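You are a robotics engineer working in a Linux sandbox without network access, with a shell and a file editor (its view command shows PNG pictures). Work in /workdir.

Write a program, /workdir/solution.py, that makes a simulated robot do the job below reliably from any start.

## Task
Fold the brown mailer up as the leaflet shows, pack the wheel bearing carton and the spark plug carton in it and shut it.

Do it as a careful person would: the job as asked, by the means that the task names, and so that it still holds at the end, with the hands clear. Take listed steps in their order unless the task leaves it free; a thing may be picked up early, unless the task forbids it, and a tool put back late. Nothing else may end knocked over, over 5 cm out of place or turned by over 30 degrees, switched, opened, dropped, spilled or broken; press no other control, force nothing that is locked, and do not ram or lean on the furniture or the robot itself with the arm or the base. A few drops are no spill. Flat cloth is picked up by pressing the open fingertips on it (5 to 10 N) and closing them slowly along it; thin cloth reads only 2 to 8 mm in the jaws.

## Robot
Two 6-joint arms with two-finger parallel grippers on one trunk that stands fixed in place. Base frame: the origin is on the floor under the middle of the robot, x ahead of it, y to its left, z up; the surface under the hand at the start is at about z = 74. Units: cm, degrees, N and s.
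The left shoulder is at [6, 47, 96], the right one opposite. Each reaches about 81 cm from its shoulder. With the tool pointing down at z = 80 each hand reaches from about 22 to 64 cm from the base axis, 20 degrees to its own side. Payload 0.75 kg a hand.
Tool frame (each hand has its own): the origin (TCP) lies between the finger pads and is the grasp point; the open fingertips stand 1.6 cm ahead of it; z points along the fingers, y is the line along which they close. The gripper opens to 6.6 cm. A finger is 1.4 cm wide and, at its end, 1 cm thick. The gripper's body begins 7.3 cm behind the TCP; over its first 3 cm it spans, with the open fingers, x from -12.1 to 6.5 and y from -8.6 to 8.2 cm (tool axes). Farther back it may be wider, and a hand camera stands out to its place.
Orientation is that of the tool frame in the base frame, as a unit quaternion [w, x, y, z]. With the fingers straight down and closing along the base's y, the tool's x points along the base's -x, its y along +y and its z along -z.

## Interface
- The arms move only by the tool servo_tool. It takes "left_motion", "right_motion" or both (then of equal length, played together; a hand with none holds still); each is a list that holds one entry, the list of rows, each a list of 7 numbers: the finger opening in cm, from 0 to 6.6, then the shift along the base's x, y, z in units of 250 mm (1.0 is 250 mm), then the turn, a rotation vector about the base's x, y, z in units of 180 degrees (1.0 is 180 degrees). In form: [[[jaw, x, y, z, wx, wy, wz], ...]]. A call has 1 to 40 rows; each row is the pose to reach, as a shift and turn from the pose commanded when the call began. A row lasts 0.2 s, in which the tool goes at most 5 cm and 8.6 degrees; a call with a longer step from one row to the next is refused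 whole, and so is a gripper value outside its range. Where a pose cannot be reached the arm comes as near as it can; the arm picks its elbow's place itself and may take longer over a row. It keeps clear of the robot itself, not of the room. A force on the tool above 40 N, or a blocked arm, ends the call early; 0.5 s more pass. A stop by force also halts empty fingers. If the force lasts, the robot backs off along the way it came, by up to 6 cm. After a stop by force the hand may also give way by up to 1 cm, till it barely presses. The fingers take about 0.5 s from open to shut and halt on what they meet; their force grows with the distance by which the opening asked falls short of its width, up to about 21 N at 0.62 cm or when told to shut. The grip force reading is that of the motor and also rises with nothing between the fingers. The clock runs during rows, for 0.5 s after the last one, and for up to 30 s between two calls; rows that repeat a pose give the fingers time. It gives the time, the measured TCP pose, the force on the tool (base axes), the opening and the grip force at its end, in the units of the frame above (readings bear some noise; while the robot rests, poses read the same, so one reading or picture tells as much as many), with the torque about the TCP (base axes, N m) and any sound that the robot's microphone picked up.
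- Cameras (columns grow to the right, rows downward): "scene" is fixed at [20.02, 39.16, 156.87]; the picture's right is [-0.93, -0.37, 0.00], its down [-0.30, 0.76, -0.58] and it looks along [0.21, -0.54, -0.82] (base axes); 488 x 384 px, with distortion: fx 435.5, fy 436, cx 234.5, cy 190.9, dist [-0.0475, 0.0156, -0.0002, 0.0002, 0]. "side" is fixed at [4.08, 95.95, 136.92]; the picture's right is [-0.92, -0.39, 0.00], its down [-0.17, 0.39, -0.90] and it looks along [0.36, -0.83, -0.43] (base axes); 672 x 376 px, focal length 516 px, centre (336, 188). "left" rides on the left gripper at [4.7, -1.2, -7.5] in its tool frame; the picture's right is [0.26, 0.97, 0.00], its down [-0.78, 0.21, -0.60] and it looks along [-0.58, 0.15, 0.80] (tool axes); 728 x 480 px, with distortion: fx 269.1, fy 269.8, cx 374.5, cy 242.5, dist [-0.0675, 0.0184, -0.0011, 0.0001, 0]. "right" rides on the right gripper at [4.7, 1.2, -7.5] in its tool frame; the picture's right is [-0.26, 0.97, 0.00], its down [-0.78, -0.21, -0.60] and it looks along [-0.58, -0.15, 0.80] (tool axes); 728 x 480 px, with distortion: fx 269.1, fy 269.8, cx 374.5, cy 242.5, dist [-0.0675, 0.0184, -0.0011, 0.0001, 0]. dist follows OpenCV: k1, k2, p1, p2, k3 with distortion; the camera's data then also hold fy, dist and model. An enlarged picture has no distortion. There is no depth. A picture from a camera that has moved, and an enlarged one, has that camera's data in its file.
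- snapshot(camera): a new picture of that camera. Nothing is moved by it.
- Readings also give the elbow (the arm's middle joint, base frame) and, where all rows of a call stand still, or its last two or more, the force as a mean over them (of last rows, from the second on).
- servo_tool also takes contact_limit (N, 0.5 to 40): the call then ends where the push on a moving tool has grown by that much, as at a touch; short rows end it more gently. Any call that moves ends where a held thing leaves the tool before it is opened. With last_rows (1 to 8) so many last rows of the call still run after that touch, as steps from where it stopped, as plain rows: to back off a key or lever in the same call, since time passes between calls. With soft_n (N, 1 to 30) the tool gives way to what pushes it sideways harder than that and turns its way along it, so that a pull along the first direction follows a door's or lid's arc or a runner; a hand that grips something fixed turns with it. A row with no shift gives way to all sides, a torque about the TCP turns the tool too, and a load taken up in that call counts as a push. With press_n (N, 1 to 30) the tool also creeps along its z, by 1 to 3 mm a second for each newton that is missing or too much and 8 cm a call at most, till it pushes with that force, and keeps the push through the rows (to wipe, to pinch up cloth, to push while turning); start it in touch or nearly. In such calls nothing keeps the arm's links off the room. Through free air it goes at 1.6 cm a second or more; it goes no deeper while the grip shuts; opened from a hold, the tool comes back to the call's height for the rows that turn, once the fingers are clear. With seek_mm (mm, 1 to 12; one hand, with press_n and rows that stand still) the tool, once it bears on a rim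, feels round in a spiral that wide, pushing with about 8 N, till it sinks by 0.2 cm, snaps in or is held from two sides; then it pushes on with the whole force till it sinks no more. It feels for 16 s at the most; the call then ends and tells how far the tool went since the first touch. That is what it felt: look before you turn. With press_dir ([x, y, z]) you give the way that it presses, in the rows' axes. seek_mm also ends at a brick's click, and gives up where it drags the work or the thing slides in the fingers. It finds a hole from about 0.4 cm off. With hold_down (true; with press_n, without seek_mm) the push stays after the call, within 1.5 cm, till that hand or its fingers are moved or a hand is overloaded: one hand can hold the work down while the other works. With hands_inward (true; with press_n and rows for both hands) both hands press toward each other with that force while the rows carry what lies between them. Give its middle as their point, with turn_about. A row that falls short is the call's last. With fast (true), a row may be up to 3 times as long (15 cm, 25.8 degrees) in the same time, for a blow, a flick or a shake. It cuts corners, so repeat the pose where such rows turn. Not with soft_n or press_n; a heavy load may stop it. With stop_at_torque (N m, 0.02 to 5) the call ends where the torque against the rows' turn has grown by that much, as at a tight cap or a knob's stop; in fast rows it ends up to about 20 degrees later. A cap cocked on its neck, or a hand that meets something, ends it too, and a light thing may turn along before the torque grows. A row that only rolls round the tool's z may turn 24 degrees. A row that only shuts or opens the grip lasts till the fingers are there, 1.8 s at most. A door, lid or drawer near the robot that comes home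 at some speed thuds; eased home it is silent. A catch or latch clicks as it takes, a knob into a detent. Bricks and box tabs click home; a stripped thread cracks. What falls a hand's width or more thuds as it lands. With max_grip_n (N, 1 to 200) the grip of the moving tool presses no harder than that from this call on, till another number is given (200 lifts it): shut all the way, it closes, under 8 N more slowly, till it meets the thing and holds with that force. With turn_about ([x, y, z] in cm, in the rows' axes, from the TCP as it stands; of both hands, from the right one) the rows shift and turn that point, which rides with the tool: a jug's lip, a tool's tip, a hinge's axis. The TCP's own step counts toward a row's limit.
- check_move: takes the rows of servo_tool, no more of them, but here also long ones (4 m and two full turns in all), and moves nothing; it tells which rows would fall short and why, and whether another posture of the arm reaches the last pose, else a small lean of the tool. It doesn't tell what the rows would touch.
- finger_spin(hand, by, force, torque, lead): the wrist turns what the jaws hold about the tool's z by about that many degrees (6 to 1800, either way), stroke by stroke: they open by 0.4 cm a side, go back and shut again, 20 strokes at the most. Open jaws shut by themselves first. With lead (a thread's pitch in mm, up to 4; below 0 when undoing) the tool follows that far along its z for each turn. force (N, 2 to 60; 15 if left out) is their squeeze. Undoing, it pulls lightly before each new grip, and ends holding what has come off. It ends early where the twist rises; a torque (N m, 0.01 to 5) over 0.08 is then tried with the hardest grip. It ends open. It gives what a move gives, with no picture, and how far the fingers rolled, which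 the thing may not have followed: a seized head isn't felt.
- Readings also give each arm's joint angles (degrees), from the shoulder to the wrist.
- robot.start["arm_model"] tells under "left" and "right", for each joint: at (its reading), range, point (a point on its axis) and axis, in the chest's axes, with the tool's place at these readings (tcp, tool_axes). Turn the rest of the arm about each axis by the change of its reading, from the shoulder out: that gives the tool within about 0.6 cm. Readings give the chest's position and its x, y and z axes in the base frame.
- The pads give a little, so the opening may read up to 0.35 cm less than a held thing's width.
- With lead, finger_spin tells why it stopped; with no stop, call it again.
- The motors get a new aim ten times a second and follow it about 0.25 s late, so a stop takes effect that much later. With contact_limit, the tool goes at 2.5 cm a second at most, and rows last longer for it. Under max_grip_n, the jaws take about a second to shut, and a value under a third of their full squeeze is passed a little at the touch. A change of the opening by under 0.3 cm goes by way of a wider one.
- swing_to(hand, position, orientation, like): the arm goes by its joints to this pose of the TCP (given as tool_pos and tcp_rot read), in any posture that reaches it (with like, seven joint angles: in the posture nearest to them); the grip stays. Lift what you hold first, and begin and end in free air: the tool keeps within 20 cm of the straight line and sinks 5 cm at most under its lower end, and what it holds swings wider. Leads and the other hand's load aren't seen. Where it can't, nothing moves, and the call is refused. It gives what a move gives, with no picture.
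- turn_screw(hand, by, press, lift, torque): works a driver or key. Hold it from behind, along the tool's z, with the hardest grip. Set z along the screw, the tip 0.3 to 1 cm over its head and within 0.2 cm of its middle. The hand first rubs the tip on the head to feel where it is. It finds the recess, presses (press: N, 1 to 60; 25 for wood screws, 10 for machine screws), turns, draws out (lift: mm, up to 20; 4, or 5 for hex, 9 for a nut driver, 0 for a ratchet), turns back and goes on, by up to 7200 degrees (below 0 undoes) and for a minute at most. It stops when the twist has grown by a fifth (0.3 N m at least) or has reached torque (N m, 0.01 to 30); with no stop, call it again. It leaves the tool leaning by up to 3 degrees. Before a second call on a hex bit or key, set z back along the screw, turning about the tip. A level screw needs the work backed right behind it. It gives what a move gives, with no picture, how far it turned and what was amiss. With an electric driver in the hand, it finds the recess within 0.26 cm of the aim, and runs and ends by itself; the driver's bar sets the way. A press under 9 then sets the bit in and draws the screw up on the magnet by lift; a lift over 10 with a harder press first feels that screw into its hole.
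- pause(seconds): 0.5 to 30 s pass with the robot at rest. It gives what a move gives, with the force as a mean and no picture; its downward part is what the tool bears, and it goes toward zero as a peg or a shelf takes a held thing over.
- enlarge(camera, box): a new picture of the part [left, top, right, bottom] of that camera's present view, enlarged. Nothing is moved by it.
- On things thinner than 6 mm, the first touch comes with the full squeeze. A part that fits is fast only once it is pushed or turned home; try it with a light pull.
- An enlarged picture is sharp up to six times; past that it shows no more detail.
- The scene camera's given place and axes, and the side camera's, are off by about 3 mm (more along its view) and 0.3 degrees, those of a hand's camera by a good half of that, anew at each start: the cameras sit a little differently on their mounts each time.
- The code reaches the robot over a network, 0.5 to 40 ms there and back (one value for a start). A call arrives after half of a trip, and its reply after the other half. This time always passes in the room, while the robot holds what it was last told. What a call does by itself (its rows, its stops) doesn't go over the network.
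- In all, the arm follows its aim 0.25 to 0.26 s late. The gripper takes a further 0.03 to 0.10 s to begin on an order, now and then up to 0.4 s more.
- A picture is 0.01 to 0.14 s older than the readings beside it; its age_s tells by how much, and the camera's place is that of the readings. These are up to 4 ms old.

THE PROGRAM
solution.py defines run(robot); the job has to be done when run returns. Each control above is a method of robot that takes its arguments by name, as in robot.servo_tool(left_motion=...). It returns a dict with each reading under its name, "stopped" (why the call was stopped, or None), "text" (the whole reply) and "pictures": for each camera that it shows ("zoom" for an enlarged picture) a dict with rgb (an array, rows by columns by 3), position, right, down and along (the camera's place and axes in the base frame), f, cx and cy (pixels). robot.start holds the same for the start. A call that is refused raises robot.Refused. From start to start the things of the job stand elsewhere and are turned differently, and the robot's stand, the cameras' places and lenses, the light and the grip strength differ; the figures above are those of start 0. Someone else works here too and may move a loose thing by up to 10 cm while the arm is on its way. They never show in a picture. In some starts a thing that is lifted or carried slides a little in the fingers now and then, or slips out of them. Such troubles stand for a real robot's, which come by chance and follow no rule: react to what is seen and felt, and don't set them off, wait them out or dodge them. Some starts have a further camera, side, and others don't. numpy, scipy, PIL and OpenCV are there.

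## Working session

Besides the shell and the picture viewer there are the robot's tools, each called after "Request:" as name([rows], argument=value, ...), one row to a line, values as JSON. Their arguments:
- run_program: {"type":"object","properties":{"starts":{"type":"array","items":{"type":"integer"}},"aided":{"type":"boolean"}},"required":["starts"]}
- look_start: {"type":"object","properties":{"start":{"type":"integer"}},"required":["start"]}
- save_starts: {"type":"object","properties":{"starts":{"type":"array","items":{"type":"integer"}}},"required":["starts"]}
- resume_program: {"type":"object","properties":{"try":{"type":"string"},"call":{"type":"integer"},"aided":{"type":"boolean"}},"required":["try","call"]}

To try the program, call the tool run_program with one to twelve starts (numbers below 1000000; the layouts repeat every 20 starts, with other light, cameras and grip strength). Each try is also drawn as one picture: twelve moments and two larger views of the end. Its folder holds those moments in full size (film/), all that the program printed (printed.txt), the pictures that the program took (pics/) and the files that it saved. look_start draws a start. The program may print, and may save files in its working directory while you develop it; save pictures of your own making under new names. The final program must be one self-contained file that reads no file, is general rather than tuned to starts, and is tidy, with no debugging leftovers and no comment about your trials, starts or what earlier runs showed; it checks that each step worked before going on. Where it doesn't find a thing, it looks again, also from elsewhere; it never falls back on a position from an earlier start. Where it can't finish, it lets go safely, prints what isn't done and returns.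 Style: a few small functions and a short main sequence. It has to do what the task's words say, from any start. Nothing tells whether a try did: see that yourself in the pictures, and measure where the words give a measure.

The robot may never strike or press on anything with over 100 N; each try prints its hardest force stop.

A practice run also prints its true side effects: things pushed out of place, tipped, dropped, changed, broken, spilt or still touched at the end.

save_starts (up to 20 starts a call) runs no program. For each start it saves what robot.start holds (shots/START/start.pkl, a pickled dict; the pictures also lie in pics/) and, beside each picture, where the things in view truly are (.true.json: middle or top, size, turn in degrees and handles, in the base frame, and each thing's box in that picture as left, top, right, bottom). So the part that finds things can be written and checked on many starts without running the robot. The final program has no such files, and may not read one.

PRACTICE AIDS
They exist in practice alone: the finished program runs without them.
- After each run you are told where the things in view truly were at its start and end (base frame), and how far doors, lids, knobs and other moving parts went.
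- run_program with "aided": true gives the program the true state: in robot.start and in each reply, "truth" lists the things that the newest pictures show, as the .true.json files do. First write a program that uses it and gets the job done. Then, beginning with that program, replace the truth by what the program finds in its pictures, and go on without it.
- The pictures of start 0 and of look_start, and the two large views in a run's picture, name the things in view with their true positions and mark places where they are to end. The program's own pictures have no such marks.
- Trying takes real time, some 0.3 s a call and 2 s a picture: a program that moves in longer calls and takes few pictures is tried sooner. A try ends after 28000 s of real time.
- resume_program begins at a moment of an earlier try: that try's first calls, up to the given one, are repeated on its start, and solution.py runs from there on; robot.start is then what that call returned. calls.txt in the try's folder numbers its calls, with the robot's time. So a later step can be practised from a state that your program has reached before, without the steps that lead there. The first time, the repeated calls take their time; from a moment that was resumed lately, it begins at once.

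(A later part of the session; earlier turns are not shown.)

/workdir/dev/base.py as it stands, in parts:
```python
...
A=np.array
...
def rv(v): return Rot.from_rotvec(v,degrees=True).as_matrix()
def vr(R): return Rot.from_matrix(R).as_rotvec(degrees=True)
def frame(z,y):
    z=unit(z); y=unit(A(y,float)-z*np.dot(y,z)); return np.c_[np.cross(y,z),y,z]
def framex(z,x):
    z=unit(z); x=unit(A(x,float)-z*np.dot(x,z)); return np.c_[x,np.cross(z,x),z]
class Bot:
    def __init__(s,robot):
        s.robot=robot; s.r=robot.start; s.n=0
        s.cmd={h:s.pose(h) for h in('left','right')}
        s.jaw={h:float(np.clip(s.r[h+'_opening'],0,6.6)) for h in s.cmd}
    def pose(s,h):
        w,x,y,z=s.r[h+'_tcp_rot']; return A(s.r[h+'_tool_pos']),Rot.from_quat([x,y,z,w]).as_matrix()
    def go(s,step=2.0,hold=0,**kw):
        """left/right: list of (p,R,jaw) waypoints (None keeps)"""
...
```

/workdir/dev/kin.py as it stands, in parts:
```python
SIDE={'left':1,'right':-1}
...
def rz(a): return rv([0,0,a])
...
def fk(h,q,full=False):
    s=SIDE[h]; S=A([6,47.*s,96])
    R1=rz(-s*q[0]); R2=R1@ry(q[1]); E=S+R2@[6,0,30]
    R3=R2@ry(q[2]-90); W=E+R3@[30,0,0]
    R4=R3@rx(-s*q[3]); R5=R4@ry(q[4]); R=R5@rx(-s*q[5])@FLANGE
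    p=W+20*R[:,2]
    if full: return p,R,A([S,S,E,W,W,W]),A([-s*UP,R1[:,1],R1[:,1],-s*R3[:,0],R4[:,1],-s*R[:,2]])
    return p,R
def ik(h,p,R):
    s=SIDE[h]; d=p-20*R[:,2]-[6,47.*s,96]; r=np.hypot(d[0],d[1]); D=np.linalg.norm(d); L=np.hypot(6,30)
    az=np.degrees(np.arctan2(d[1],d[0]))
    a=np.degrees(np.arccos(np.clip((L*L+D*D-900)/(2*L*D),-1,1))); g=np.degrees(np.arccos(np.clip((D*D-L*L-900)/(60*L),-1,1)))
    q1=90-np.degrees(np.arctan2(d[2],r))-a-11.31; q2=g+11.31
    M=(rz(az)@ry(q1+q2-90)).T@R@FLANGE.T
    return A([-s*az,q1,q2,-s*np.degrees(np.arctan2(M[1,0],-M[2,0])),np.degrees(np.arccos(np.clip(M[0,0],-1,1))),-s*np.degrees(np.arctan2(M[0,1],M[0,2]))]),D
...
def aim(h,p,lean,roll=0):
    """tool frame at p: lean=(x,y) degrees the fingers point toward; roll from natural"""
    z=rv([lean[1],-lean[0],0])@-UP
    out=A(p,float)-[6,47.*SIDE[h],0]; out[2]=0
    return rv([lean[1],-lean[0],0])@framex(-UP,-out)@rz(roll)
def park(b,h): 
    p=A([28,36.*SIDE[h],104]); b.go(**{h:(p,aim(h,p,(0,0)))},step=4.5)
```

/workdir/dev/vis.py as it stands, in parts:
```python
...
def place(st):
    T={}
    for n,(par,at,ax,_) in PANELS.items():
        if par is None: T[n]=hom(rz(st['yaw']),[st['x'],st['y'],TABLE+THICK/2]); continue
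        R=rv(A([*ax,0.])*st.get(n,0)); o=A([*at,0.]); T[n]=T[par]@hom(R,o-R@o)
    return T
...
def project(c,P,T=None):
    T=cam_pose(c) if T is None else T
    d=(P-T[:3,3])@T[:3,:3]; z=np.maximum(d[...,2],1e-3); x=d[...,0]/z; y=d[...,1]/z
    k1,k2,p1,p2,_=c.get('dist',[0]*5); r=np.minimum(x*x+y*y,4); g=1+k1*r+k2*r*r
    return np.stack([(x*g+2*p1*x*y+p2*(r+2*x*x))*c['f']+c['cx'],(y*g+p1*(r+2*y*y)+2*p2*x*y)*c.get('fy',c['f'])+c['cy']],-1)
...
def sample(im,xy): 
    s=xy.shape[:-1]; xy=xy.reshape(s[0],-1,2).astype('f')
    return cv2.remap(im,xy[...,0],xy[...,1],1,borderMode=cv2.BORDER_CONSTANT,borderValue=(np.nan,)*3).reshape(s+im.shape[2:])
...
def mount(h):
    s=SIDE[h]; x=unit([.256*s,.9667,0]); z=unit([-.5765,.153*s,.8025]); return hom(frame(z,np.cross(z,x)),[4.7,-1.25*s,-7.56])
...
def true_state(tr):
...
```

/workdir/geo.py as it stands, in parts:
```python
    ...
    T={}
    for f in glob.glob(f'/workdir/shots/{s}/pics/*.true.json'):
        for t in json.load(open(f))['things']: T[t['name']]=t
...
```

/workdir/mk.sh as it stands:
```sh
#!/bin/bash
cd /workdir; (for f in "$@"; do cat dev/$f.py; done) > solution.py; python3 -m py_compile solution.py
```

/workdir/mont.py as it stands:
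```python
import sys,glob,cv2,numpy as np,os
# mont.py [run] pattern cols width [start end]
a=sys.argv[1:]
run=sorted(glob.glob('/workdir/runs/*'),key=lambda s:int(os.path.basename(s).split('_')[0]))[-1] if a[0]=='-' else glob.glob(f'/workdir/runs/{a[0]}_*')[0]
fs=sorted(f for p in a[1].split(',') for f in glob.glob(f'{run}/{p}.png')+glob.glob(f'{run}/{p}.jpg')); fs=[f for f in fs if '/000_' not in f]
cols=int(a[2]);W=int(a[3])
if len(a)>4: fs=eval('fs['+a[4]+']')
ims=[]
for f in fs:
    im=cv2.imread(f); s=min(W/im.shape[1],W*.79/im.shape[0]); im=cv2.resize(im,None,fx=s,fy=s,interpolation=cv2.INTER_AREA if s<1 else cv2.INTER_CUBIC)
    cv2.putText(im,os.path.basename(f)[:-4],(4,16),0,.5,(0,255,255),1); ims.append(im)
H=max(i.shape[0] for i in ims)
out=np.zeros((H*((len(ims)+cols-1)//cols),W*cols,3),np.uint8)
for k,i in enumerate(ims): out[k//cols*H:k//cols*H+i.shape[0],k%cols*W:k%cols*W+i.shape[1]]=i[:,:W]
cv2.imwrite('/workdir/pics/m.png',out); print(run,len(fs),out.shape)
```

```bash
cd /workdir; cat > dev/mot.py <<'E'
PLAY=A([.17,1.1,.4,.35,.38,.3]); TIP=1.6
def reading(r,h):
    w,x,y,z=r[h+'_tcp_rot']; return A(r[h+'_tool_pos']),Rot.from_quat([x,y,z,w]).as_matrix()
class Arm:
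    def __init__(s,h,r):
        s.h=h; s.off=np.zeros(6); s.cam=np.zeros(6); s.cmd=reading(r,h); s.slack=np.zeros(6); s.bias=np.zeros(6)
        s.jaw=float(np.clip(r[h+'_opening'],0,6.6)); s.read(r); s.goal=s.pose(); s.q=s.now.copy()
    def read(s,r): s.now=ik(s.h,*reading(r,s.h))[0]; s.opening=r[s.h+'_opening']; s.force=A(r[s.h+'_force'])
    def pose(s):
        p,R=fk(s.h,s.now+s.off); return p+TIP*R[:,2],R
    def camera(s):
        p,R=fk(s.h,s.now+s.off); return hom(R,p)@mount(s.h)@hom(rv(s.cam[3:]),s.cam[:3])
    def order(s,p,R):
        q,D=ik(s.h,p-TIP*R[:,2],R); q=q-s.off
        if D>60.2 or q[4]>124 or q[4]<8 or abs(q[5])>172 or abs(q[3])>170 or q[1]>68: print('REACH',s.h,q,D)
        s.slack=np.clip(s.slack+(q-s.q)/(.25*PLAY),-1,1); s.q=q
        P,Q=fk(s.h,q+PLAY*s.slack); return P+s.bias[:3],rv(s.bias[3:])@Q
    def error(s):
        p,R=s.pose(); return np.r_[s.goal[0]-p,vr(s.goal[1]@R.T)]
class Bot:
    def __init__(s,robot):
        s.robot=robot; s.r=robot.start; s.arm={h:Arm(h,s.r) for h in SIDE}; s.cams=dict(robot.start['pictures']); s.truth={}; s.note(s.r)
    def note(s,r): s.truth.update({t['name']:t for t in r.get('truth',[])})
    def go(s,step=2.0,hold=0,turn=6.5,**kw):
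        paths={}
        for h,a in s.arm.items():
            w=kw.pop(h,None)
            if w is None: continue
            L=paths[h]=[(*a.goal,a.jaw)]
            for q in [w] if isinstance(w,tuple) else w:
                L.append(tuple(c if v is None else A(v,float) for v,c in zip((*q,None,None),L[-1])))
        n=max(map(len,paths.values())); rows={h:[] for h in paths}
        for L in paths.values(): L+=[L[-1]]*(n-len(L))
        for i in range(n-1):
            k=int(np.ceil(max(max(np.linalg.norm(L[i+1][0]-L[i][0])/step,np.linalg.norm(vr(L[i+1][1]@L[i][1].T))/turn,1e-3) for L in paths.values())))
            for h,L in paths.items():
                a,b=L[i],L[i+1]; d=vr(b[1]@a[1].T)
                rows[h]+=[(a[0]+t*(b[0]-a[0]),rv(d*t)@a[1],float(b[2])) for t in np.arange(1,k+1)/k]
        cmds={h:[(*s.arm[h].cmd,0)]+[(*s.arm[h].order(p,R),j) for p,R,j in L+[L[-1]]*hold] for h,L in rows.items()}
        fine={h:[] for h in cmds}
        for i in range(len(cmds[h:=next(iter(cmds))])-1):
            k=int(np.ceil(max(max(np.linalg.norm(L[i+1][0]-L[i][0])/4.9,np.linalg.norm(vr(L[i+1][1]@L[i][1].T))/8.4,1e-3) for L in cmds.values())))
            for h,L in cmds.items():
                a,b=L[i],L[i+1]; d=vr(b[1]@a[1].T)
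                fine[h]+=[(a[0]+t*(b[0]-a[0]),rv(d*t)@a[1],b[2]) for t in np.arange(1,k+1)/k]
        for i in range(0,len(fine[h]),40):
            args={h+'_motion':[[[j,*((p-s.arm[h].cmd[0])/25).tolist(),*(vr(R@s.arm[h].cmd[1].T)/180).tolist()] for p,R,j in L[i:i+40]]] for h,L in fine.items()}
            s.r=s.robot.servo_tool(**args,**kw); s.note(s.r)
            for a in s.arm.values(): a.read(s.r)
            for h,L in fine.items():
                a=s.arm[h]; p,R,a.jaw=L[i:i+40][-1]; a.cmd=(p,R); a.goal=rows[h][-1][:2]
            short=[l for l in s.r['text'].split('\n') if 'short' in l]
            if s.r['stopped'] or short:
                print('STOP',s.r['stopped'],short)
                for h in fine: a=s.arm[h]; a.cmd=reading(s.r,h); a.goal=a.pose(); a.q=a.now.copy(); a.slack*=0; a.bias*=0
                return False
        return True
    def settle(s,*hs,tol=.15,n=3):
        for _ in range(n):
            bad=[h for h in hs if np.linalg.norm(s.arm[h].error()*[1,1,1,.1,.1,.1])>tol]
            if not bad: return
            for h in bad: s.arm[h].bias+=.8*s.arm[h].error()
            s.go(**{h:(None,) for h in bad})
    def show(s,tag,hs=('left','right')):
        o=tag+' t%.0f'%s.r['t']
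        for h in hs:
            a=s.arm[h]; o+=f" |{h[0]} {a.pose()[0].round(1)} e{-a.error()[:3].round(1)} F{a.force.round()} j{a.opening:.1f}"
        print(o)
    def zoom(s,cam,P,rad):
        c=s.cams[cam]; x,y=project(c,A(P,float)); r=rad/((P-c['position'])@c['along'])*c['f']; H,W=c['rgb'].shape[:2]
        x=np.clip(x,r*W/H,W-r*W/H); y=np.clip(y,r,H-r)
        r=s.robot.enlarge(camera=cam,box=[int(v) for v in [max(0,x-r*W/H),max(0,y-r),min(W,x+r*W/H),min(H,y+r)]]); s.note(r); return r['pictures']['zoom']
    def snap(s,cam):
        r=s.robot.snapshot(camera=cam); s.note(r); return r['pictures'][cam]
    def angles(s,*ns):
        st=true_state(s.truth); print('   ',{k:round(float(v),1) for k,v in st.items() if k in('x','y','yaw') or abs(v)>.5}); return st
def park(b,*hs): 
    b.go(**{h:(p:=A([28,34.*SIDE[h],100]),aim(h,p,(0,0))) for h in hs},step=4.5)
E
python3 - <<'E'
import re
s=open('/workdir/dev/base.py').read(); open('/workdir/dev/old_base.py','w').write(s); open('/workdir/dev/base.py','w').write(s[:s.index('class Bot')])
s=open('/workdir/dev/kin.py').read(); open('/workdir/dev/kin.py','w').write(s[:s.index('def park')])
E
cat > dev/e4.py <<'E'
def setup4(robot):
    b=Bot(robot)
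    b.arm['left'].off=A([-0.05,0.17,-0.19,0.22,-0.03,-2.69]); b.arm['right'].off=A([-0.22,-0.18,0.61,1.04,-0.92,1.98])
    for a in b.arm.values(): a.goal=a.pose()
    return b
def run(robot):
    b=setup4(robot); st=b.angles(); M=place(st)['base']; W=lambda u,v,z:app(M,[u,v,z-THICK/2]); D=lambda *d:M[:3,:3]@d
    # right holds
    Rr=framex(D(-.5,-.6,-1),D(0,1,0)); b.go(right=(W(4,3.3,3),Rr,0),step=3); b.show('r'); b.settle('right'); b.show('r')
    for z in (1,.2,-.3,-.8): b.go(right=(W(4,3.3,z),),step=.7); b.show('r',['right'])
    Rl=frame(D(0,1,-1),D(0,1,1))
    if Rl[2,0]>0: pass
    qs=[abs(ik('left',W(3,-12,2),R)[0][5]) for R in (Rl,Rl@rz(180))]; Rl=(Rl,Rl@rz(180))[int(np.argmin(qs))]
    b.go(left=(W(3,-12,3),Rl,0),step=3); b.show('l'); b.settle('left'); b.show('l')
    for z in (1,.3,0,-.3): b.go(left=(W(3,-12,z),),step=.7); b.show('l',['left'])
    for v in (-11,-10.5,-10.2,-9.8,-9.3):
        b.go(left=(W(3,v,-.3),),step=.3); b.show('l %s'%v); b.zoom('scene',W(3,-10,0),4); b.angles()
    for th in (10,20,40):
        b.go(left=(W(3,-4.6-5.0*np.cos(np.radians(th)),5*np.sin(np.radians(th))),),step=.3); b.show('l %s'%th); b.zoom('scene',W(3,-8,0),8); b.angles()
E
./mk.sh base kin vis mot e4
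```

```text
(no output)
```

Request:
run_program(starts=[4], aided=true)

```text
start 4: the program ran to its end; ended at 40 s after 32 calls; force stops 12, the hardest at 52 N; side effects: mailer is still touched; shirt pile is still touched; picture: runs/007_start4/film.png
truly, at the start (base frame, cm): brown mailer middle [40.0, 5.6, 74.1], turned 175.0 degrees; wheel bearing carton middle [29.5, -22.6, 74.8], turned -13.0 degrees; brown mailer inside top [39.9, 5.2, 74.2], turned 175.0 degrees; spark plug carton middle [45.3, -25.4, 75.0], turned -125.0 degrees; brown mailer right front ear middle [30.4, 13.9, 74.1], turned to -0.0 degrees (shut 90.0, open 0.0); brown mailer right outer wall middle [28.5, 6.7, 74.1], turned to -0.0 degrees (shut 90.0, open 0.0); brown mailer front wall middle [40.7, 13.1, 74.1], turned to 0.0 degrees (shut 90.0, open 0.0); brown mailer right wall top middle [25.3, 7.0, 74.1], turned to -0.0 degrees (shut 90.0, open 0.0); brown mailer right inner wall middle [22.2, 7.3, 74.1], turned to -0.0 degrees (shut 90.0, open 0.0); brown mailer right back ear middle [29.0, -0.8, 74.1], turned to 0.0 degrees (shut 90.0, open 0.0); brown mailer back wall middle [39.3, -1.9, 74.1], turned to -0.0 degrees (shut 90.0, open 0.0); brown mailer left front ear middle [50.9, 12.0, 74.1], turned to -0.0 degrees (shut 90.0, open 0.0); brown mailer left outer wall middle [51.5, 4.6, 74.1], turned to -0.0 degrees (shut 90.0, open 0.0); brown mailer tuck flap middle [37.9, -16.4, 74.1], turned to -0.0 degrees (shut 90.0, open 0.0); brown mailer right lid wing middle [28.7, -8.4, 74.1], turned to 0.0 degrees (shut 90.0, open 0.0); brown mailer left back ear middle [49.6, -2.7, 74.1], turned to 0.0 degrees (shut 90.0, open 0.0)
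truly, at the end (base frame, cm): brown mailer middle [40.3, 6.3, 74.1], turned 175.0 degrees; wheel bearing carton middle [29.5, -22.6, 74.8], turned -13.0 degrees; brown mailer inside top [40.3, 5.9, 74.2], turned 175.0 degrees; spark plug carton middle [45.3, -25.4, 75.0], turned -125.0 degrees; brown mailer back wall middle [39.6, -1.3, 74.1], turned to 0.0 degrees (shut 90.0, open 0.0); brown mailer right back ear middle [29.3, -0.1, 74.1], turned to 0.0 degrees (shut 90.0, open 0.0); brown mailer front wall middle [41.0, 13.7, 74.1], turned to 0.1 degrees (shut 90.0, open 0.0); brown mailer right outer wall middle [28.8, 7.3, 74.1], turned to 0.0 degrees (shut 90.0, open 0.0); brown mailer right wall top middle [25.6, 7.6, 74.1], turned to -0.0 degrees (shut 90.0, open 0.0); brown mailer right front ear middle [30.7, 14.6, 74.1], turned to -0.0 degrees (shut 90.0, open 0.0); brown mailer lid middle [38.9, -8.7, 74.1], turned to -0.0 degrees (shut 90.0, open 0.0); brown mailer right lid wing middle [29.0, -7.8, 74.1], turned to 0.0 degrees (shut 90.0, open 0.0); brown mailer left front ear middle [51.3, 12.6, 74.1], turned to -0.0 degrees (shut 90.0, open 0.0); brown mailer right inner wall middle [22.5, 7.9, 74.1], turned to -0.0 degrees (shut 90.0, open 0.0); brown mailer left back ear middle [49.9, -2.0, 74.1], turned to 0.0 degrees (shut 90.0, open 0.0); brown mailer left outer wall middle [51.8, 5.2, 74.1], turned to 0.0 degrees (shut 90.0, open 0.0)
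truly, parts that move: brown mailer right front ear turns from 90 (shut) to 0 (open) degrees: -0 at the start, -0 to -0 on the way, -0 at the end; brown mailer right outer wall turns from 90 (shut) to 0 (open) degrees: -0 at the start, -0 to -0 on the way, 0 at the end; brown mailer front wall turns from 90 (shut) to 0 (open) degrees: 0 at the start, 0 to 0.1 on the way, 0.1 at the end; brown mailer right wall top turns from 90 (shut) to 0 (open) degrees: -0 at the start, -0 to -0 on the way, -0 at the end; brown mailer right inner wall turns from 90 (shut) to 0 (open) degrees: -0 at the start, -0 to -0 on the way, -0 at the end; brown mailer right back ear turns from 90 (shut) to 0 (open) degrees: 0 at the start, 0 to 0 on the way, 0 at the end; brown mailer back wall turns from 90 (shut) to 0 (open) degrees: -0 at the start, -0 to -0 on the way, 0 at the end; brown mailer left front ear turns from 90 (shut) to 0 (open) degrees: -0 at the start, -0 to -0 on the way, -0 at the end
manded pose is now the measured one []
l -11 t22 |l [40.5 17.3 78.2] e[-0. -0. -0.] F[-3.  4.  7.] j0.0 |r [36.1  3.3 74.8] e[0.4 0.6 1.6] F[-2. -4.  2.] j0.0
    {'x': 40.3, 'y': 6.2, 'yaw': 174.6}
STOP stopped in row 8 (left hand): the force on the tool passed its limit at 44 N (the readings are from after the stop); the commanded pose is now the measured one []
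l -10.5 t24 |l [40.8 17.4 78.4] e[-0. -0. -0.] F[-4.  2.  8.] j0.0 |r [36.1  3.3 74.8] e[0.4 0.6 1.6] F[ 1. -3.  0.] j0.0
    {'x': 40.3, 'y': 6.2, 'yaw': 174.6}
STOP stopped in row 9 (left hand): the force on the tool passed its limit at 41 N (the readings are from after the stop); the commanded pose is now the measured one []
l -10.2 t26 |l [41.2 17.4 78.7] e[-0. -0. -0.] F[-2.  2.  6.] j0.0 |r [36.1  3.3 74.8] e[0.4 0.6 1.6] F[-0. -3. -0.] j0.0
    {'x': 40.3, 'y': 6.3, 'yaw': 174.6}
STOP stopped in row 8 (left hand): the force on the tool passed its limit at 41 N (the readings are from after the stop); the commanded pose is now the measured one []
l -9.8 t28 |l [41.4 17.4 78.9] e[-0. -0. -0.] F[-2.  2.  7.] j0.0 |r [36.1  3.3 74.9] e[0.4 0.6 1.7] F[-0. -2.  0.] j0.0
    {'x': 40.3, 'y': 6.3, 'yaw': 174.6}
STOP stopped in row 9 (left hand): the force on the tool passed its limit at 42 N (the readings are from after the stop); the commanded pose is now the measured one []
l -9.3 t31 |l [41.7 17.4 79.2] e[-0. -0. -0.] F[-3.  3.  6.] j0.0 |r [36.1  3.3 74.9] e[0.4 0.6 1.7] F[ 0. -1. -0.] j0.0
    {'x': 40.3, 'y': 6.3, 'yaw': 174.6}
STOP stopped in row 9 (left hand): the force on the tool passed its limit at 40 N (the readings are from after the stop); the commanded pose is now the measured one []
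l 10 t33 |l [41.9 17.2 79.4] e[-0. -0. -0.] F[-2. -1.  5.] j0.0 |r [36.1  3.3 74.9] e[0.4 0.6 1.7] F[ 0. -1. -1.] j0.0
    {'x': 40.3, 'y': 6.3, 'yaw': 174.6}
STOP stopped in row 11 (left hand): the force on the tool passed its limit at 40 N (the readings are from after the stop); the commanded pose is now the measured one []
l 20 t36 |l [41.9 17.  79.8] e[-0. -0. -0.] F[-4.  0.  6.] j0.0 |r [36.1  3.3 74.9] e[0.4 0.6 1.7] F[ 1. -0. -0.] j0.0
    {'x': 40.3, 'y': 6.3, 'yaw': 174.6}
STOP stopped in row 18 (left hand): the force on the tool passed its limit at 40 N (the readings are from after the stop); the commanded pose is now the measured one []
l 40 t40 |l [40.9 15.4 80.2] e[-0. -0. -0.] F[-3. -0.  9.] j0.0 |r [36.   3.3 74.9] e[0.3 0.6 1.7] F[ 0. -2.  1.] j0.0
    {'x': 40.3, 'y': 6.3, 'yaw': 174.6}
```

```bash
cd /workdir; python3 mont.py - 'pics/*' 4 400; head -22 runs/007*/printed.txt
```

```text
/workdir/runs/007_start4 8 (632, 1600, 3)
    {'x': 40.0, 'y': 5.6, 'yaw': 174.7}
r t4 |l [33.4 11.7 99.5] e[-0.  0.  0.] F[0. 0. 0.] j6.6 |r [35.4  2.2 76.3] e[-0.3 -0.5 -0.7] F[-5. -9.  6.] j0.0
r t6 |l [33.4 11.7 99.5] e[-0.  0.  0.] F[ 1. -0. -1.] j6.6 |r [35.7  2.6 76.8] e[-0.  -0.1 -0.2] F[-4. -9.  3.] j0.0
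r t8 |r [35.7  2.6 75.3] e[ 0.  -0.1  0.3] F[-4. -9.  7.] j0.0
r t8 |r [35.8  2.8 74.8] e[0.1 0.1 0.6] F[-3. -8. 10.] j0.0
r t9 |r [35.9  2.9 74.7] e[0.2 0.2 1. ] F[-4. -8. 14.] j0.0
r t10 |r [36.   3.1 74.6] e[0.3 0.4 1.4] F[ -7. -14.  19.] j0.0
l t12 |l [37.8 17.9 77.2] e[-0.3  0.   0.2] F[-1. -0. 13.] j0.0 |r [36.   3.1 74.6] e[0.3 0.4 1.4] F[ -7. -12.  17.] j0.0
l t14 |l [37.8 17.9 77. ] e[-0.3  0.  -0. ] F[-19.   6.  20.] j0.0 |r [36.   3.1 74.6] e[0.3 0.4 1.4] F[ -6. -10.  16.] j0.0
STOP stopped in row 3 (left hand): the force on the tool passed its limit at 40 N (the readings are from after the stop); the commanded pose is now the measured one []
l t15 |l [39.2 17.4 77.2] e[-0. -0. -0.] F[ 4. -2.  5.] j0.0
STOP stopped in row 5 (left hand): the force on the tool passed its limit at 52 N (the readings are from after the stop); the commanded pose is now the measured one []
l t17 |l [39.4 17.4 77.4] e[-0. -0. -0.] F[-3.  4.  8.] j0.0
STOP stopped in row 5 (left hand): the force on the tool passed its limit at 43 N (the readings are from after the stop); the commanded pose is now the measured one []
l t18 |l [39.7 17.4 77.7] e[-0. -0. -0.] F[-3.  2.  8.] j0.0
STOP stopped in row 5 (left hand): the force on the tool passed its limit at 45 N (the readings are from after the stop); the commanded pose is now the measured one []
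l t20 |l [40.1 17.4 78. ] e[-0. -0. -0.] F[-6.  4.  8.] j0.0
STOP stopped in row 8 (left hand): the force on the tool passed its limit at 43 N (the readings are from after the stop); the commanded pose is now the measured one []
l -11 t22 |l [40.5 17.3 78.2] e[-0. -0. -0.] F[-3.  4.  7.] j0.0 |r [36.1  3.3 74.8] e[0.4 0.6 1.6] F[-2. -4.  2.] j0.0
    {'x': 40.3, 'y': 6.2, 'yaw': 174.6}
STOP stopped in row 8 (left hand): the force on the tool passed its limit at 44 N (the readings are from after the stop); the commanded pose is now the measured one []
l -10.5 t24 |l [40.8 17.4 78.4] e[-0. -0. -0.] F[-4.  2.  8.] j0.0 |r [36.1  3.3 74.8] e[0.4 0.6 1.6] F[ 1. -3.  0.] j0.0
```

View /workdir/pics/m.png

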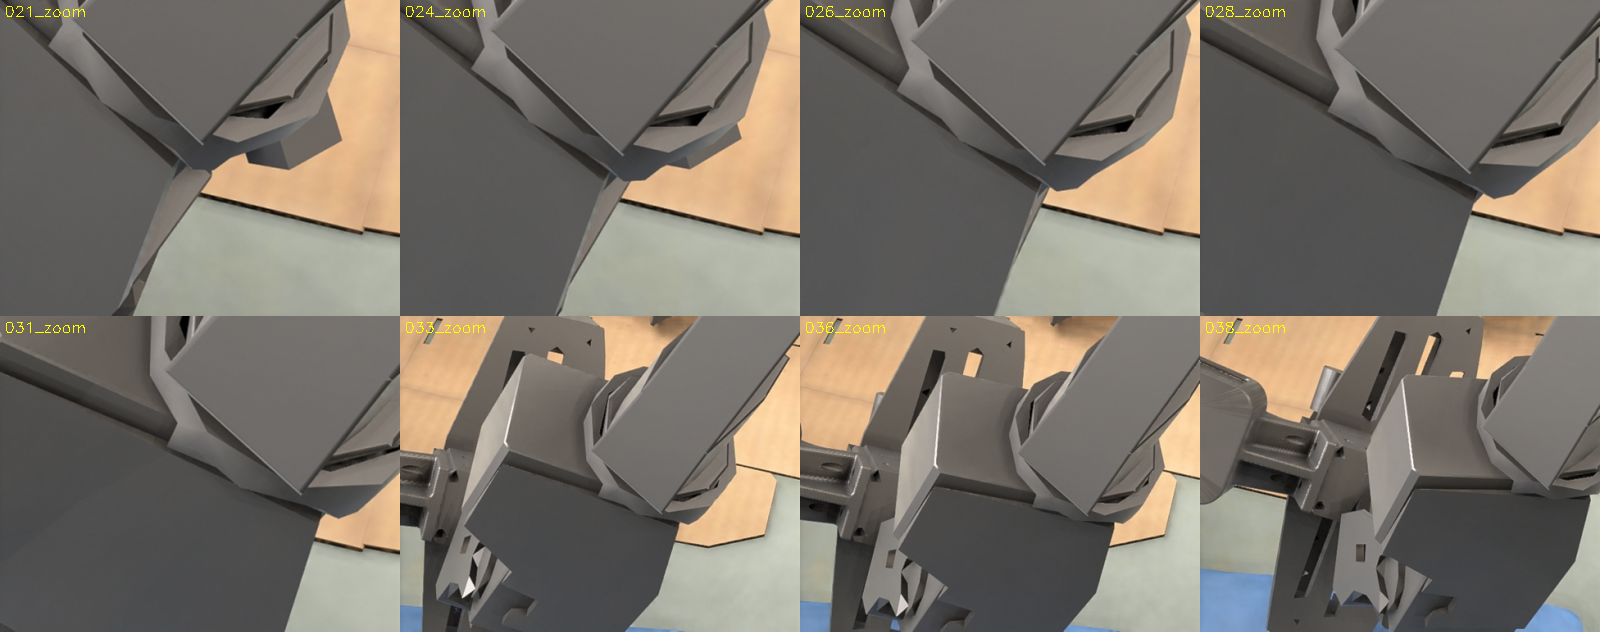

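```bash
cd /workdir; cat > t.py <<'E'
import glob
for f in ('base','kin','vis'): exec(open(f'dev/{f}.py').read())
S=4;ims=[]
Y,X=np.meshgrid(np.arange(50*S,-45*S,-1)/S,np.arange(80*S,8*S,-1)/S); P=np.stack([X,Y,X*0+74],-1)
for s in range(20):
    d=pickle.load(open(f'shots/{s}/start.pkl','rb')); c=d['pictures']['side' if s in(2,7,8,16,12,14) else 'scene']
    im=np.nan_to_num(sample(c['rgb'][...,::-1].astype('f'),project(c,P))).astype(np.uint8)
    for x in range(10,80,10):
        cv2.putText(im,str(x),(0,(80-x)*S),0,.4,(0,255,255))
        for y in range(-40,50,10): cv2.circle(im,((50-y)*S,(80-x)*S),1+(y==0),(0,0,255),-1)
    cv2.putText(im,str(s),(340,20),0,.7,(0,255,255),2); ims.append(im)
    T={}
    for f in glob.glob(f'/workdir/shots/{s}/pics/*.true.json'):
        for t in json.load(open(f))['things']: 
            if 'mailer' not in t['name'] and 'carton' not in t['name']: print(s,t)
cv2.imwrite('pics/m.png',np.vstack([np.hstack(ims[i*5:i*5+5]) for i in range(4)]))
E
python3 t.py
```

```text
(no output)
```

View /workdir/pics/m.png

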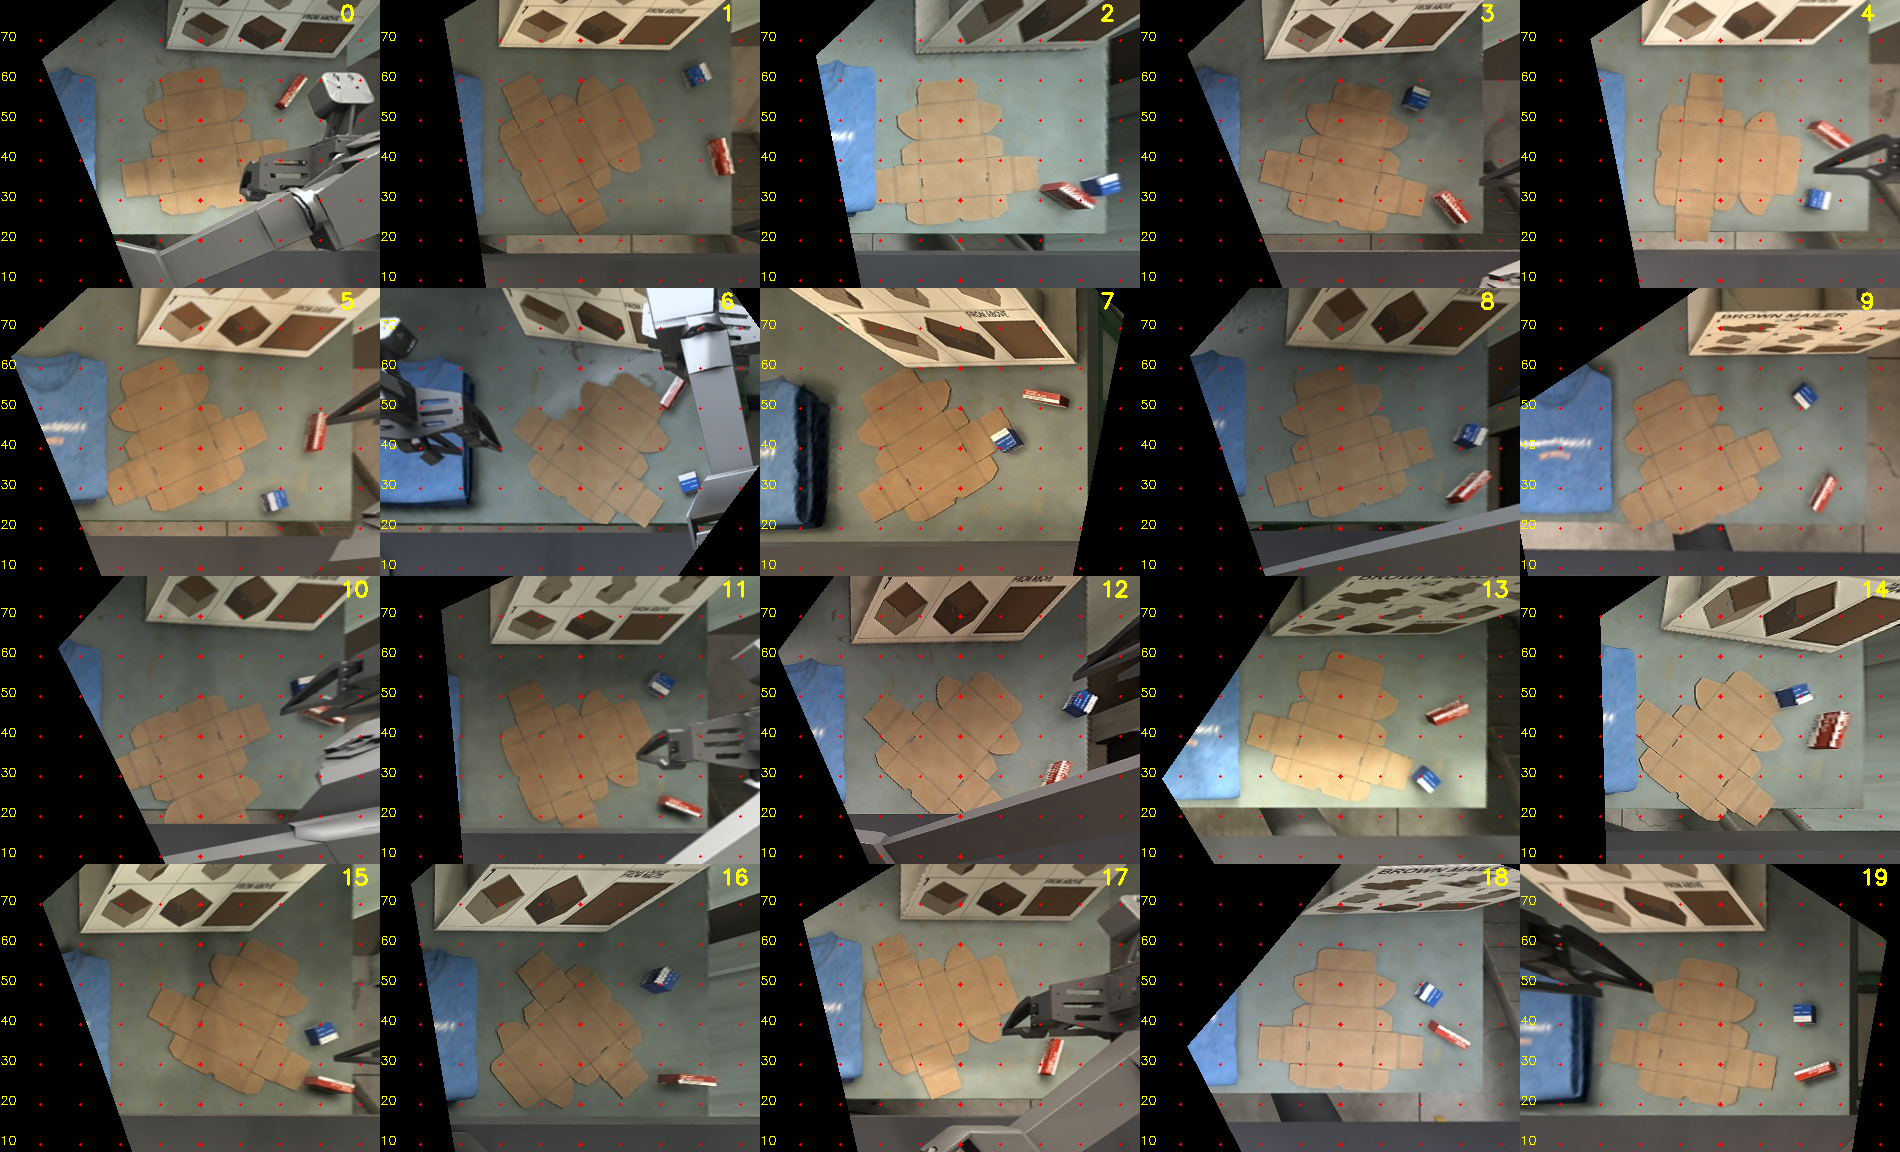

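```bash
cd /workdir; cat > dev/x.py <<'E'
OFFS={18:([0.12,-0.19,0.1,0.53,-0.66,-2.82],[1.28,0.14,0.33,-2.15,-1.92,-0.6]),4:([-0.05,0.17,-0.19,0.22,-0.03,-2.69],[-0.22,-0.18,0.61,1.04,-0.92,1.98])}
def setup(robot,s):
    b=Bot(robot)
    for a,o in zip(b.arm.values(),OFFS[s]): a.off=A(o); a.goal=a.pose()
    return b
def near(h,p,R,alts=(0,180)):
    return min((R@rz(a) for a in alts),key=lambda R:abs(ik(h,p,R)[0][5]+ik(h,p,R)[0][3]*.5))
def cs(a): return np.cos(np.radians(a)),np.sin(np.radians(a))
E
cat > dev/e5.py <<'E'
def run(robot):
    b=setup(robot,18); st=b.angles(); M=place(st)['base']; W=lambda u,v,z:app(M,[u,v,z-THICK/2]); D=lambda *d:M[:3,:3]@d
    L,R_=b.arm['left'],b.arm['right']
    p=W(0,-6,3); b.go(left=(p,aim('left',p,(10,-35)),0),step=3); b.settle('left')
    for z in (1,.5,0,-.6): b.go(left=(W(0,-6,z),),step=.7); b.show('l',['left'])
    c,s=cs(30); p=W(14,-7,3); R=near('right',p,frame(D(-s,0,-c),D(1,0,0)))
    b.go(right=(p,R,0),step=3); b.settle('right'); b.show('r',['right'])
    for z in (1,.5,.2,0,-.3): b.go(right=(W(14,-7,z),),step=.7); b.show('r',['right'])
    for u in (12.8,12.3,11.8):
        b.go(right=(W(u,-7,-.3),),step=.3); b.show('r %s'%u,['right']); b.snap('right'); b.zoom('scene',W(12,-7,0),5); b.angles()
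    for th in (5,15,40):
        c,s=cs(th); b.go(right=(W(8.34+3.5*c,-7,3.5*s),),step=.3); b.show('r %s'%th,['right']); b.snap('right'); b.zoom('scene',W(12,-7,0),5); b.angles()
E
./mk.sh base kin vis mot x e5
```

```text
(no output)
```

Request:
run_program(starts=[18], aided=true)

```text
start 18: the program ran to its end; ended at 28 s after 35 calls; force stops 4, the hardest at 50 N; side effects: mailer front is still touched; picture: runs/008_start18/film.png
truly, at the start (base frame, cm): brown mailer middle [33.3, -0.6, 74.1], turned -94.0 degrees; wheel bearing carton middle [47.2, -22.3, 74.8], turned 144.0 degrees; brown mailer inside top [33.7, -0.6, 74.2], turned -94.0 degrees; spark plug carton middle [37.2, -27.0, 75.0], turned 60.0 degrees; brown mailer back wall middle [40.8, -1.1, 74.1], turned to -0.0 degrees (shut 90.0, open 0.0); brown mailer left outer wall middle [34.0, 10.9, 74.1], turned to -0.0 degrees (shut 90.0, open 0.0); brown mailer left back ear middle [41.3, 9.2, 74.1], turned to 0.0 degrees (shut 90.0, open 0.0); brown mailer right inner wall middle [32.1, -18.4, 74.1], turned to -0.0 degrees (shut 90.0, open 0.0); brown mailer front wall middle [25.8, -0.1, 74.1], turned to 0.0 degrees (shut 90.0, open 0.0); brown mailer left wall top middle [34.2, 14.1, 74.1], turned to -0.0 degrees (shut 90.0, open 0.0); brown mailer left front ear middle [26.6, 10.2, 74.1], turned to -0.0 degrees (shut 90.0, open 0.0); brown mailer right wall top middle [32.3, -15.3, 74.1], turned to -0.0 degrees (shut 90.0, open 0.0); brown mailer right lid wing middle [47.6, -11.5, 74.1], turned to 0.0 degrees (shut 90.0, open 0.0); brown mailer left inner wall middle [34.4, 17.2, 74.1], turned to -0.0 degrees (shut 90.0, open 0.0); brown mailer lid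 middle [48.2, -1.6, 74.1], turned to -0.0 degrees (shut 90.0, open 0.0); brown mailer right back ear middle [39.9, -11.4, 74.1], turned to 0.0 degrees (shut 90.0, open 0.0)
truly, at the end (base frame, cm): brown mailer middle [33.3, -0.6, 74.1], turned -94.0 degrees; wheel bearing carton middle [47.2, -22.3, 74.8], turned 144.0 degrees; brown mailer inside top [33.7, -0.6, 74.2], turned -94.0 degrees; spark plug carton middle [37.2, -27.0, 75.0], turned 60.0 degrees; brown mailer front wall middle [25.8, -0.1, 74.1], turned to 0.0 degrees (shut 90.0, open 0.0); brown mailer right front ear middle [25.2, -10.4, 74.1], turned to 0.0 degrees (shut 90.0, open 0.0); brown mailer right outer wall middle [32.5, -12.1, 74.1], turned to 0.0 degrees (shut 90.0, open 0.0); brown mailer right wall top middle [32.3, -15.3, 74.1], turned to -0.0 degrees (shut 90.0, open 0.0); brown mailer right inner wall middle [32.1, -18.4, 74.1], turned to -0.0 degrees (shut 90.0, open 0.0); brown mailer left front ear middle [26.6, 10.2, 74.1], turned to 0.0 degrees (shut 90.0, open 0.0); brown mailer left outer wall middle [34.0, 10.9, 74.1], turned to 0.0 degrees (shut 90.0, open 0.0); brown mailer back wall middle [40.8, -1.1, 74.1], turned to -0.0 degrees (shut 90.0, open 0.0); brown mailer right back ear middle [39.9, -11.4, 74.1], turned to 0.0 degrees (shut 90.0, open 0.0); brown mailer left wall top middle [34.2, 14.1, 74.1], turned to -0.0 degrees (shut 90.0, open 0.0); brown mailer left back ear middle [41.3, 9.2, 74.1], turned to 0.0 degrees (shut 90.0, open 0.0); brown mailer left inner wall middle [34.4, 17.2, 74.1], turned to -0.0 degrees (shut 90.0, open 0.0)
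truly, parts that move: brown mailer back wall turns from 90 (shut) to 0 (open) degrees: -0 at the start, -0 to -0 on the way, -0 at the end; brown mailer left outer wall turns from 90 (shut) to 0 (open) degrees: -0 at the start, -0 to -0 on the way, 0 at the end; brown mailer left back ear turns from 90 (shut) to 0 (open) degrees: 0 at the start, 0 to 0 on the way, 0 at the end; brown mailer right inner wall turns from 90 (shut) to 0 (open) degrees: -0 at the start, -0 to -0 on the way, -0 at the end; brown mailer front wall turns from 90 (shut) to 0 (open) degrees: 0 at the start, 0 to 0 on the way, 0 at the end; brown mailer left wall top turns from 90 (shut) to 0 (open) degrees: -0 at the start, -0 to -0 on the way, -0 at the end; brown mailer left front ear turns from 90 (shut) to 0 (open) degrees: -0 at the start, -0 to -0 on the way, 0 at the end; brown mailer right wall top turns from 90 (shut) to 0 (open) degrees: -0 at the start, -0 to -0 on the way, -0 at the end
H left [ 62.91  33.21 110.54  85.56   7.19 -83.85] 39.22220071590233
REACH left [ 62.91  34.24 110.43  93.56   7.19 -91.9 ] 39.26661327634404
REACH left [ 62.91  35.27 110.29 101.26   7.32 -99.64] 39.32227989674907
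l t7 |l [27.5 -0.8 75.5] e[ 0.2 -0.6  0.5] F[-3.  7.  6.] j0.0
REACH left [  62.91   36.06  110.17  106.68    7.48 -105.11] 39.37138698566318
l t8 |l [27.4 -0.7 74.9] e[ 0.1 -0.5  0.4] F[-3.  7.  8.] j0.0
REACH left [  62.91   36.85  110.03  111.73    7.7  -110.19] 39.42677427930694
l t8 |l [27.4 -0.8 74.5] e[ 0.1 -0.5  0.5] F[-3.  7.  9.] j0.0
STOP None ["left hand out of reach, approached as far as the arm can: row 1 (row 1: the arm would meet the robot's body; short by 0.6 cm and 0.0 degrees)"]
l t9 |l [27.3 -0.8 74.5] e[-0. -0. -0.] F[-3.  8.  8.] j0.0
r t14 |r [ 25.2 -14.1  77. ] e[-0.2  0.  -0. ] F[-7. -5.  5.] j0.0
r t15 |r [ 25.7 -13.6  75.4] e[0.3 0.5 0.4] F[-4. -7.  5.] j0.0
r t16 |r [ 25.5 -13.5  74.9] e[0.2 0.6 0.4] F[-6. -6.  6.] j0.0
r t17 |r [ 25.5 -13.5  74.5] e[0.1 0.6 0.3] F[-6. -6.  6.] j0.0
r t18 |r [ 25.5 -13.5  74.4] e[0.1 0.6 0.4] F[-6. -8.  8.] j0.0
r t18 |r [ 25.5 -13.5  74.3] e[0.1 0.6 0.6] F[ -9. -13.  18.] j0.0
STOP stopped in row 4 (right hand): the force on the tool passed its limit at 43 N (the readings are from after the stop); the commanded pose is now the measured one []
r 12.8 t19 |r [ 25.7 -13.   74.7] e[-0. -0. -0.] F[2. 4. 1.] j0.0
    {'x': 33.2, 'y': -0.6, 'yaw': -93.7}
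STOP stopped in row 4 (right hand): the force on the tool passed its limit at 50 N (the readings are from after the stop); the commanded pose is now the measured one []
r 12.3 t21 |r [ 25.6 -13.1  74.4] e[-0. -0. -0.] F[-1. -4.  7.] j0.0
    {'x': 33.2, 'y': -0.6, 'yaw': -93.7}
STOP stopped in row 5 (right hand): the force on the tool passed its limit at 45 N (the readings are from after the stop); the commanded pose is now the measured one []
r 11.8 t23 |r [ 25.6 -13.1  74.4] e[-0. -0. -0.] F[ 1. -2.  5.] j0.0
    {'x': 33.2, 'y': -0.6, 'yaw': -93.7}
STOP stopped in row 4 (right hand): the force on the tool passed its limit at 42 N (the readings are from after the stop); the commanded pose is now the measured one []
r 5 t24 |r [ 25.6 -13.   74.4] e[-0. -0. -0.] F[-0. -2.  8.] j0.0
    {'x': 33.3, 'y': -0.6, 'yaw': -93.7}
r 15 t26 |r [ 25.5 -12.   74.7] e[-0.  -0.1 -0.2] F[-0. -3. -7.] j0.0
    {'x': 33.3, 'y': -0.6, 'yaw': -93.7}
r 40 t28 |r [ 25.6 -11.3  76. ] e[-0.  -0.1 -0.2] F[ 0. -3. -7.] j0.0
    {'x': 33.3, 'y': -0.6, 'yaw': -93.7}
```

```bash
cd /workdir; python3 mont.py - 'pics/*' 4 400
```

```text
/workdir/runs/008_start18 12 (948, 1600, 3)
```

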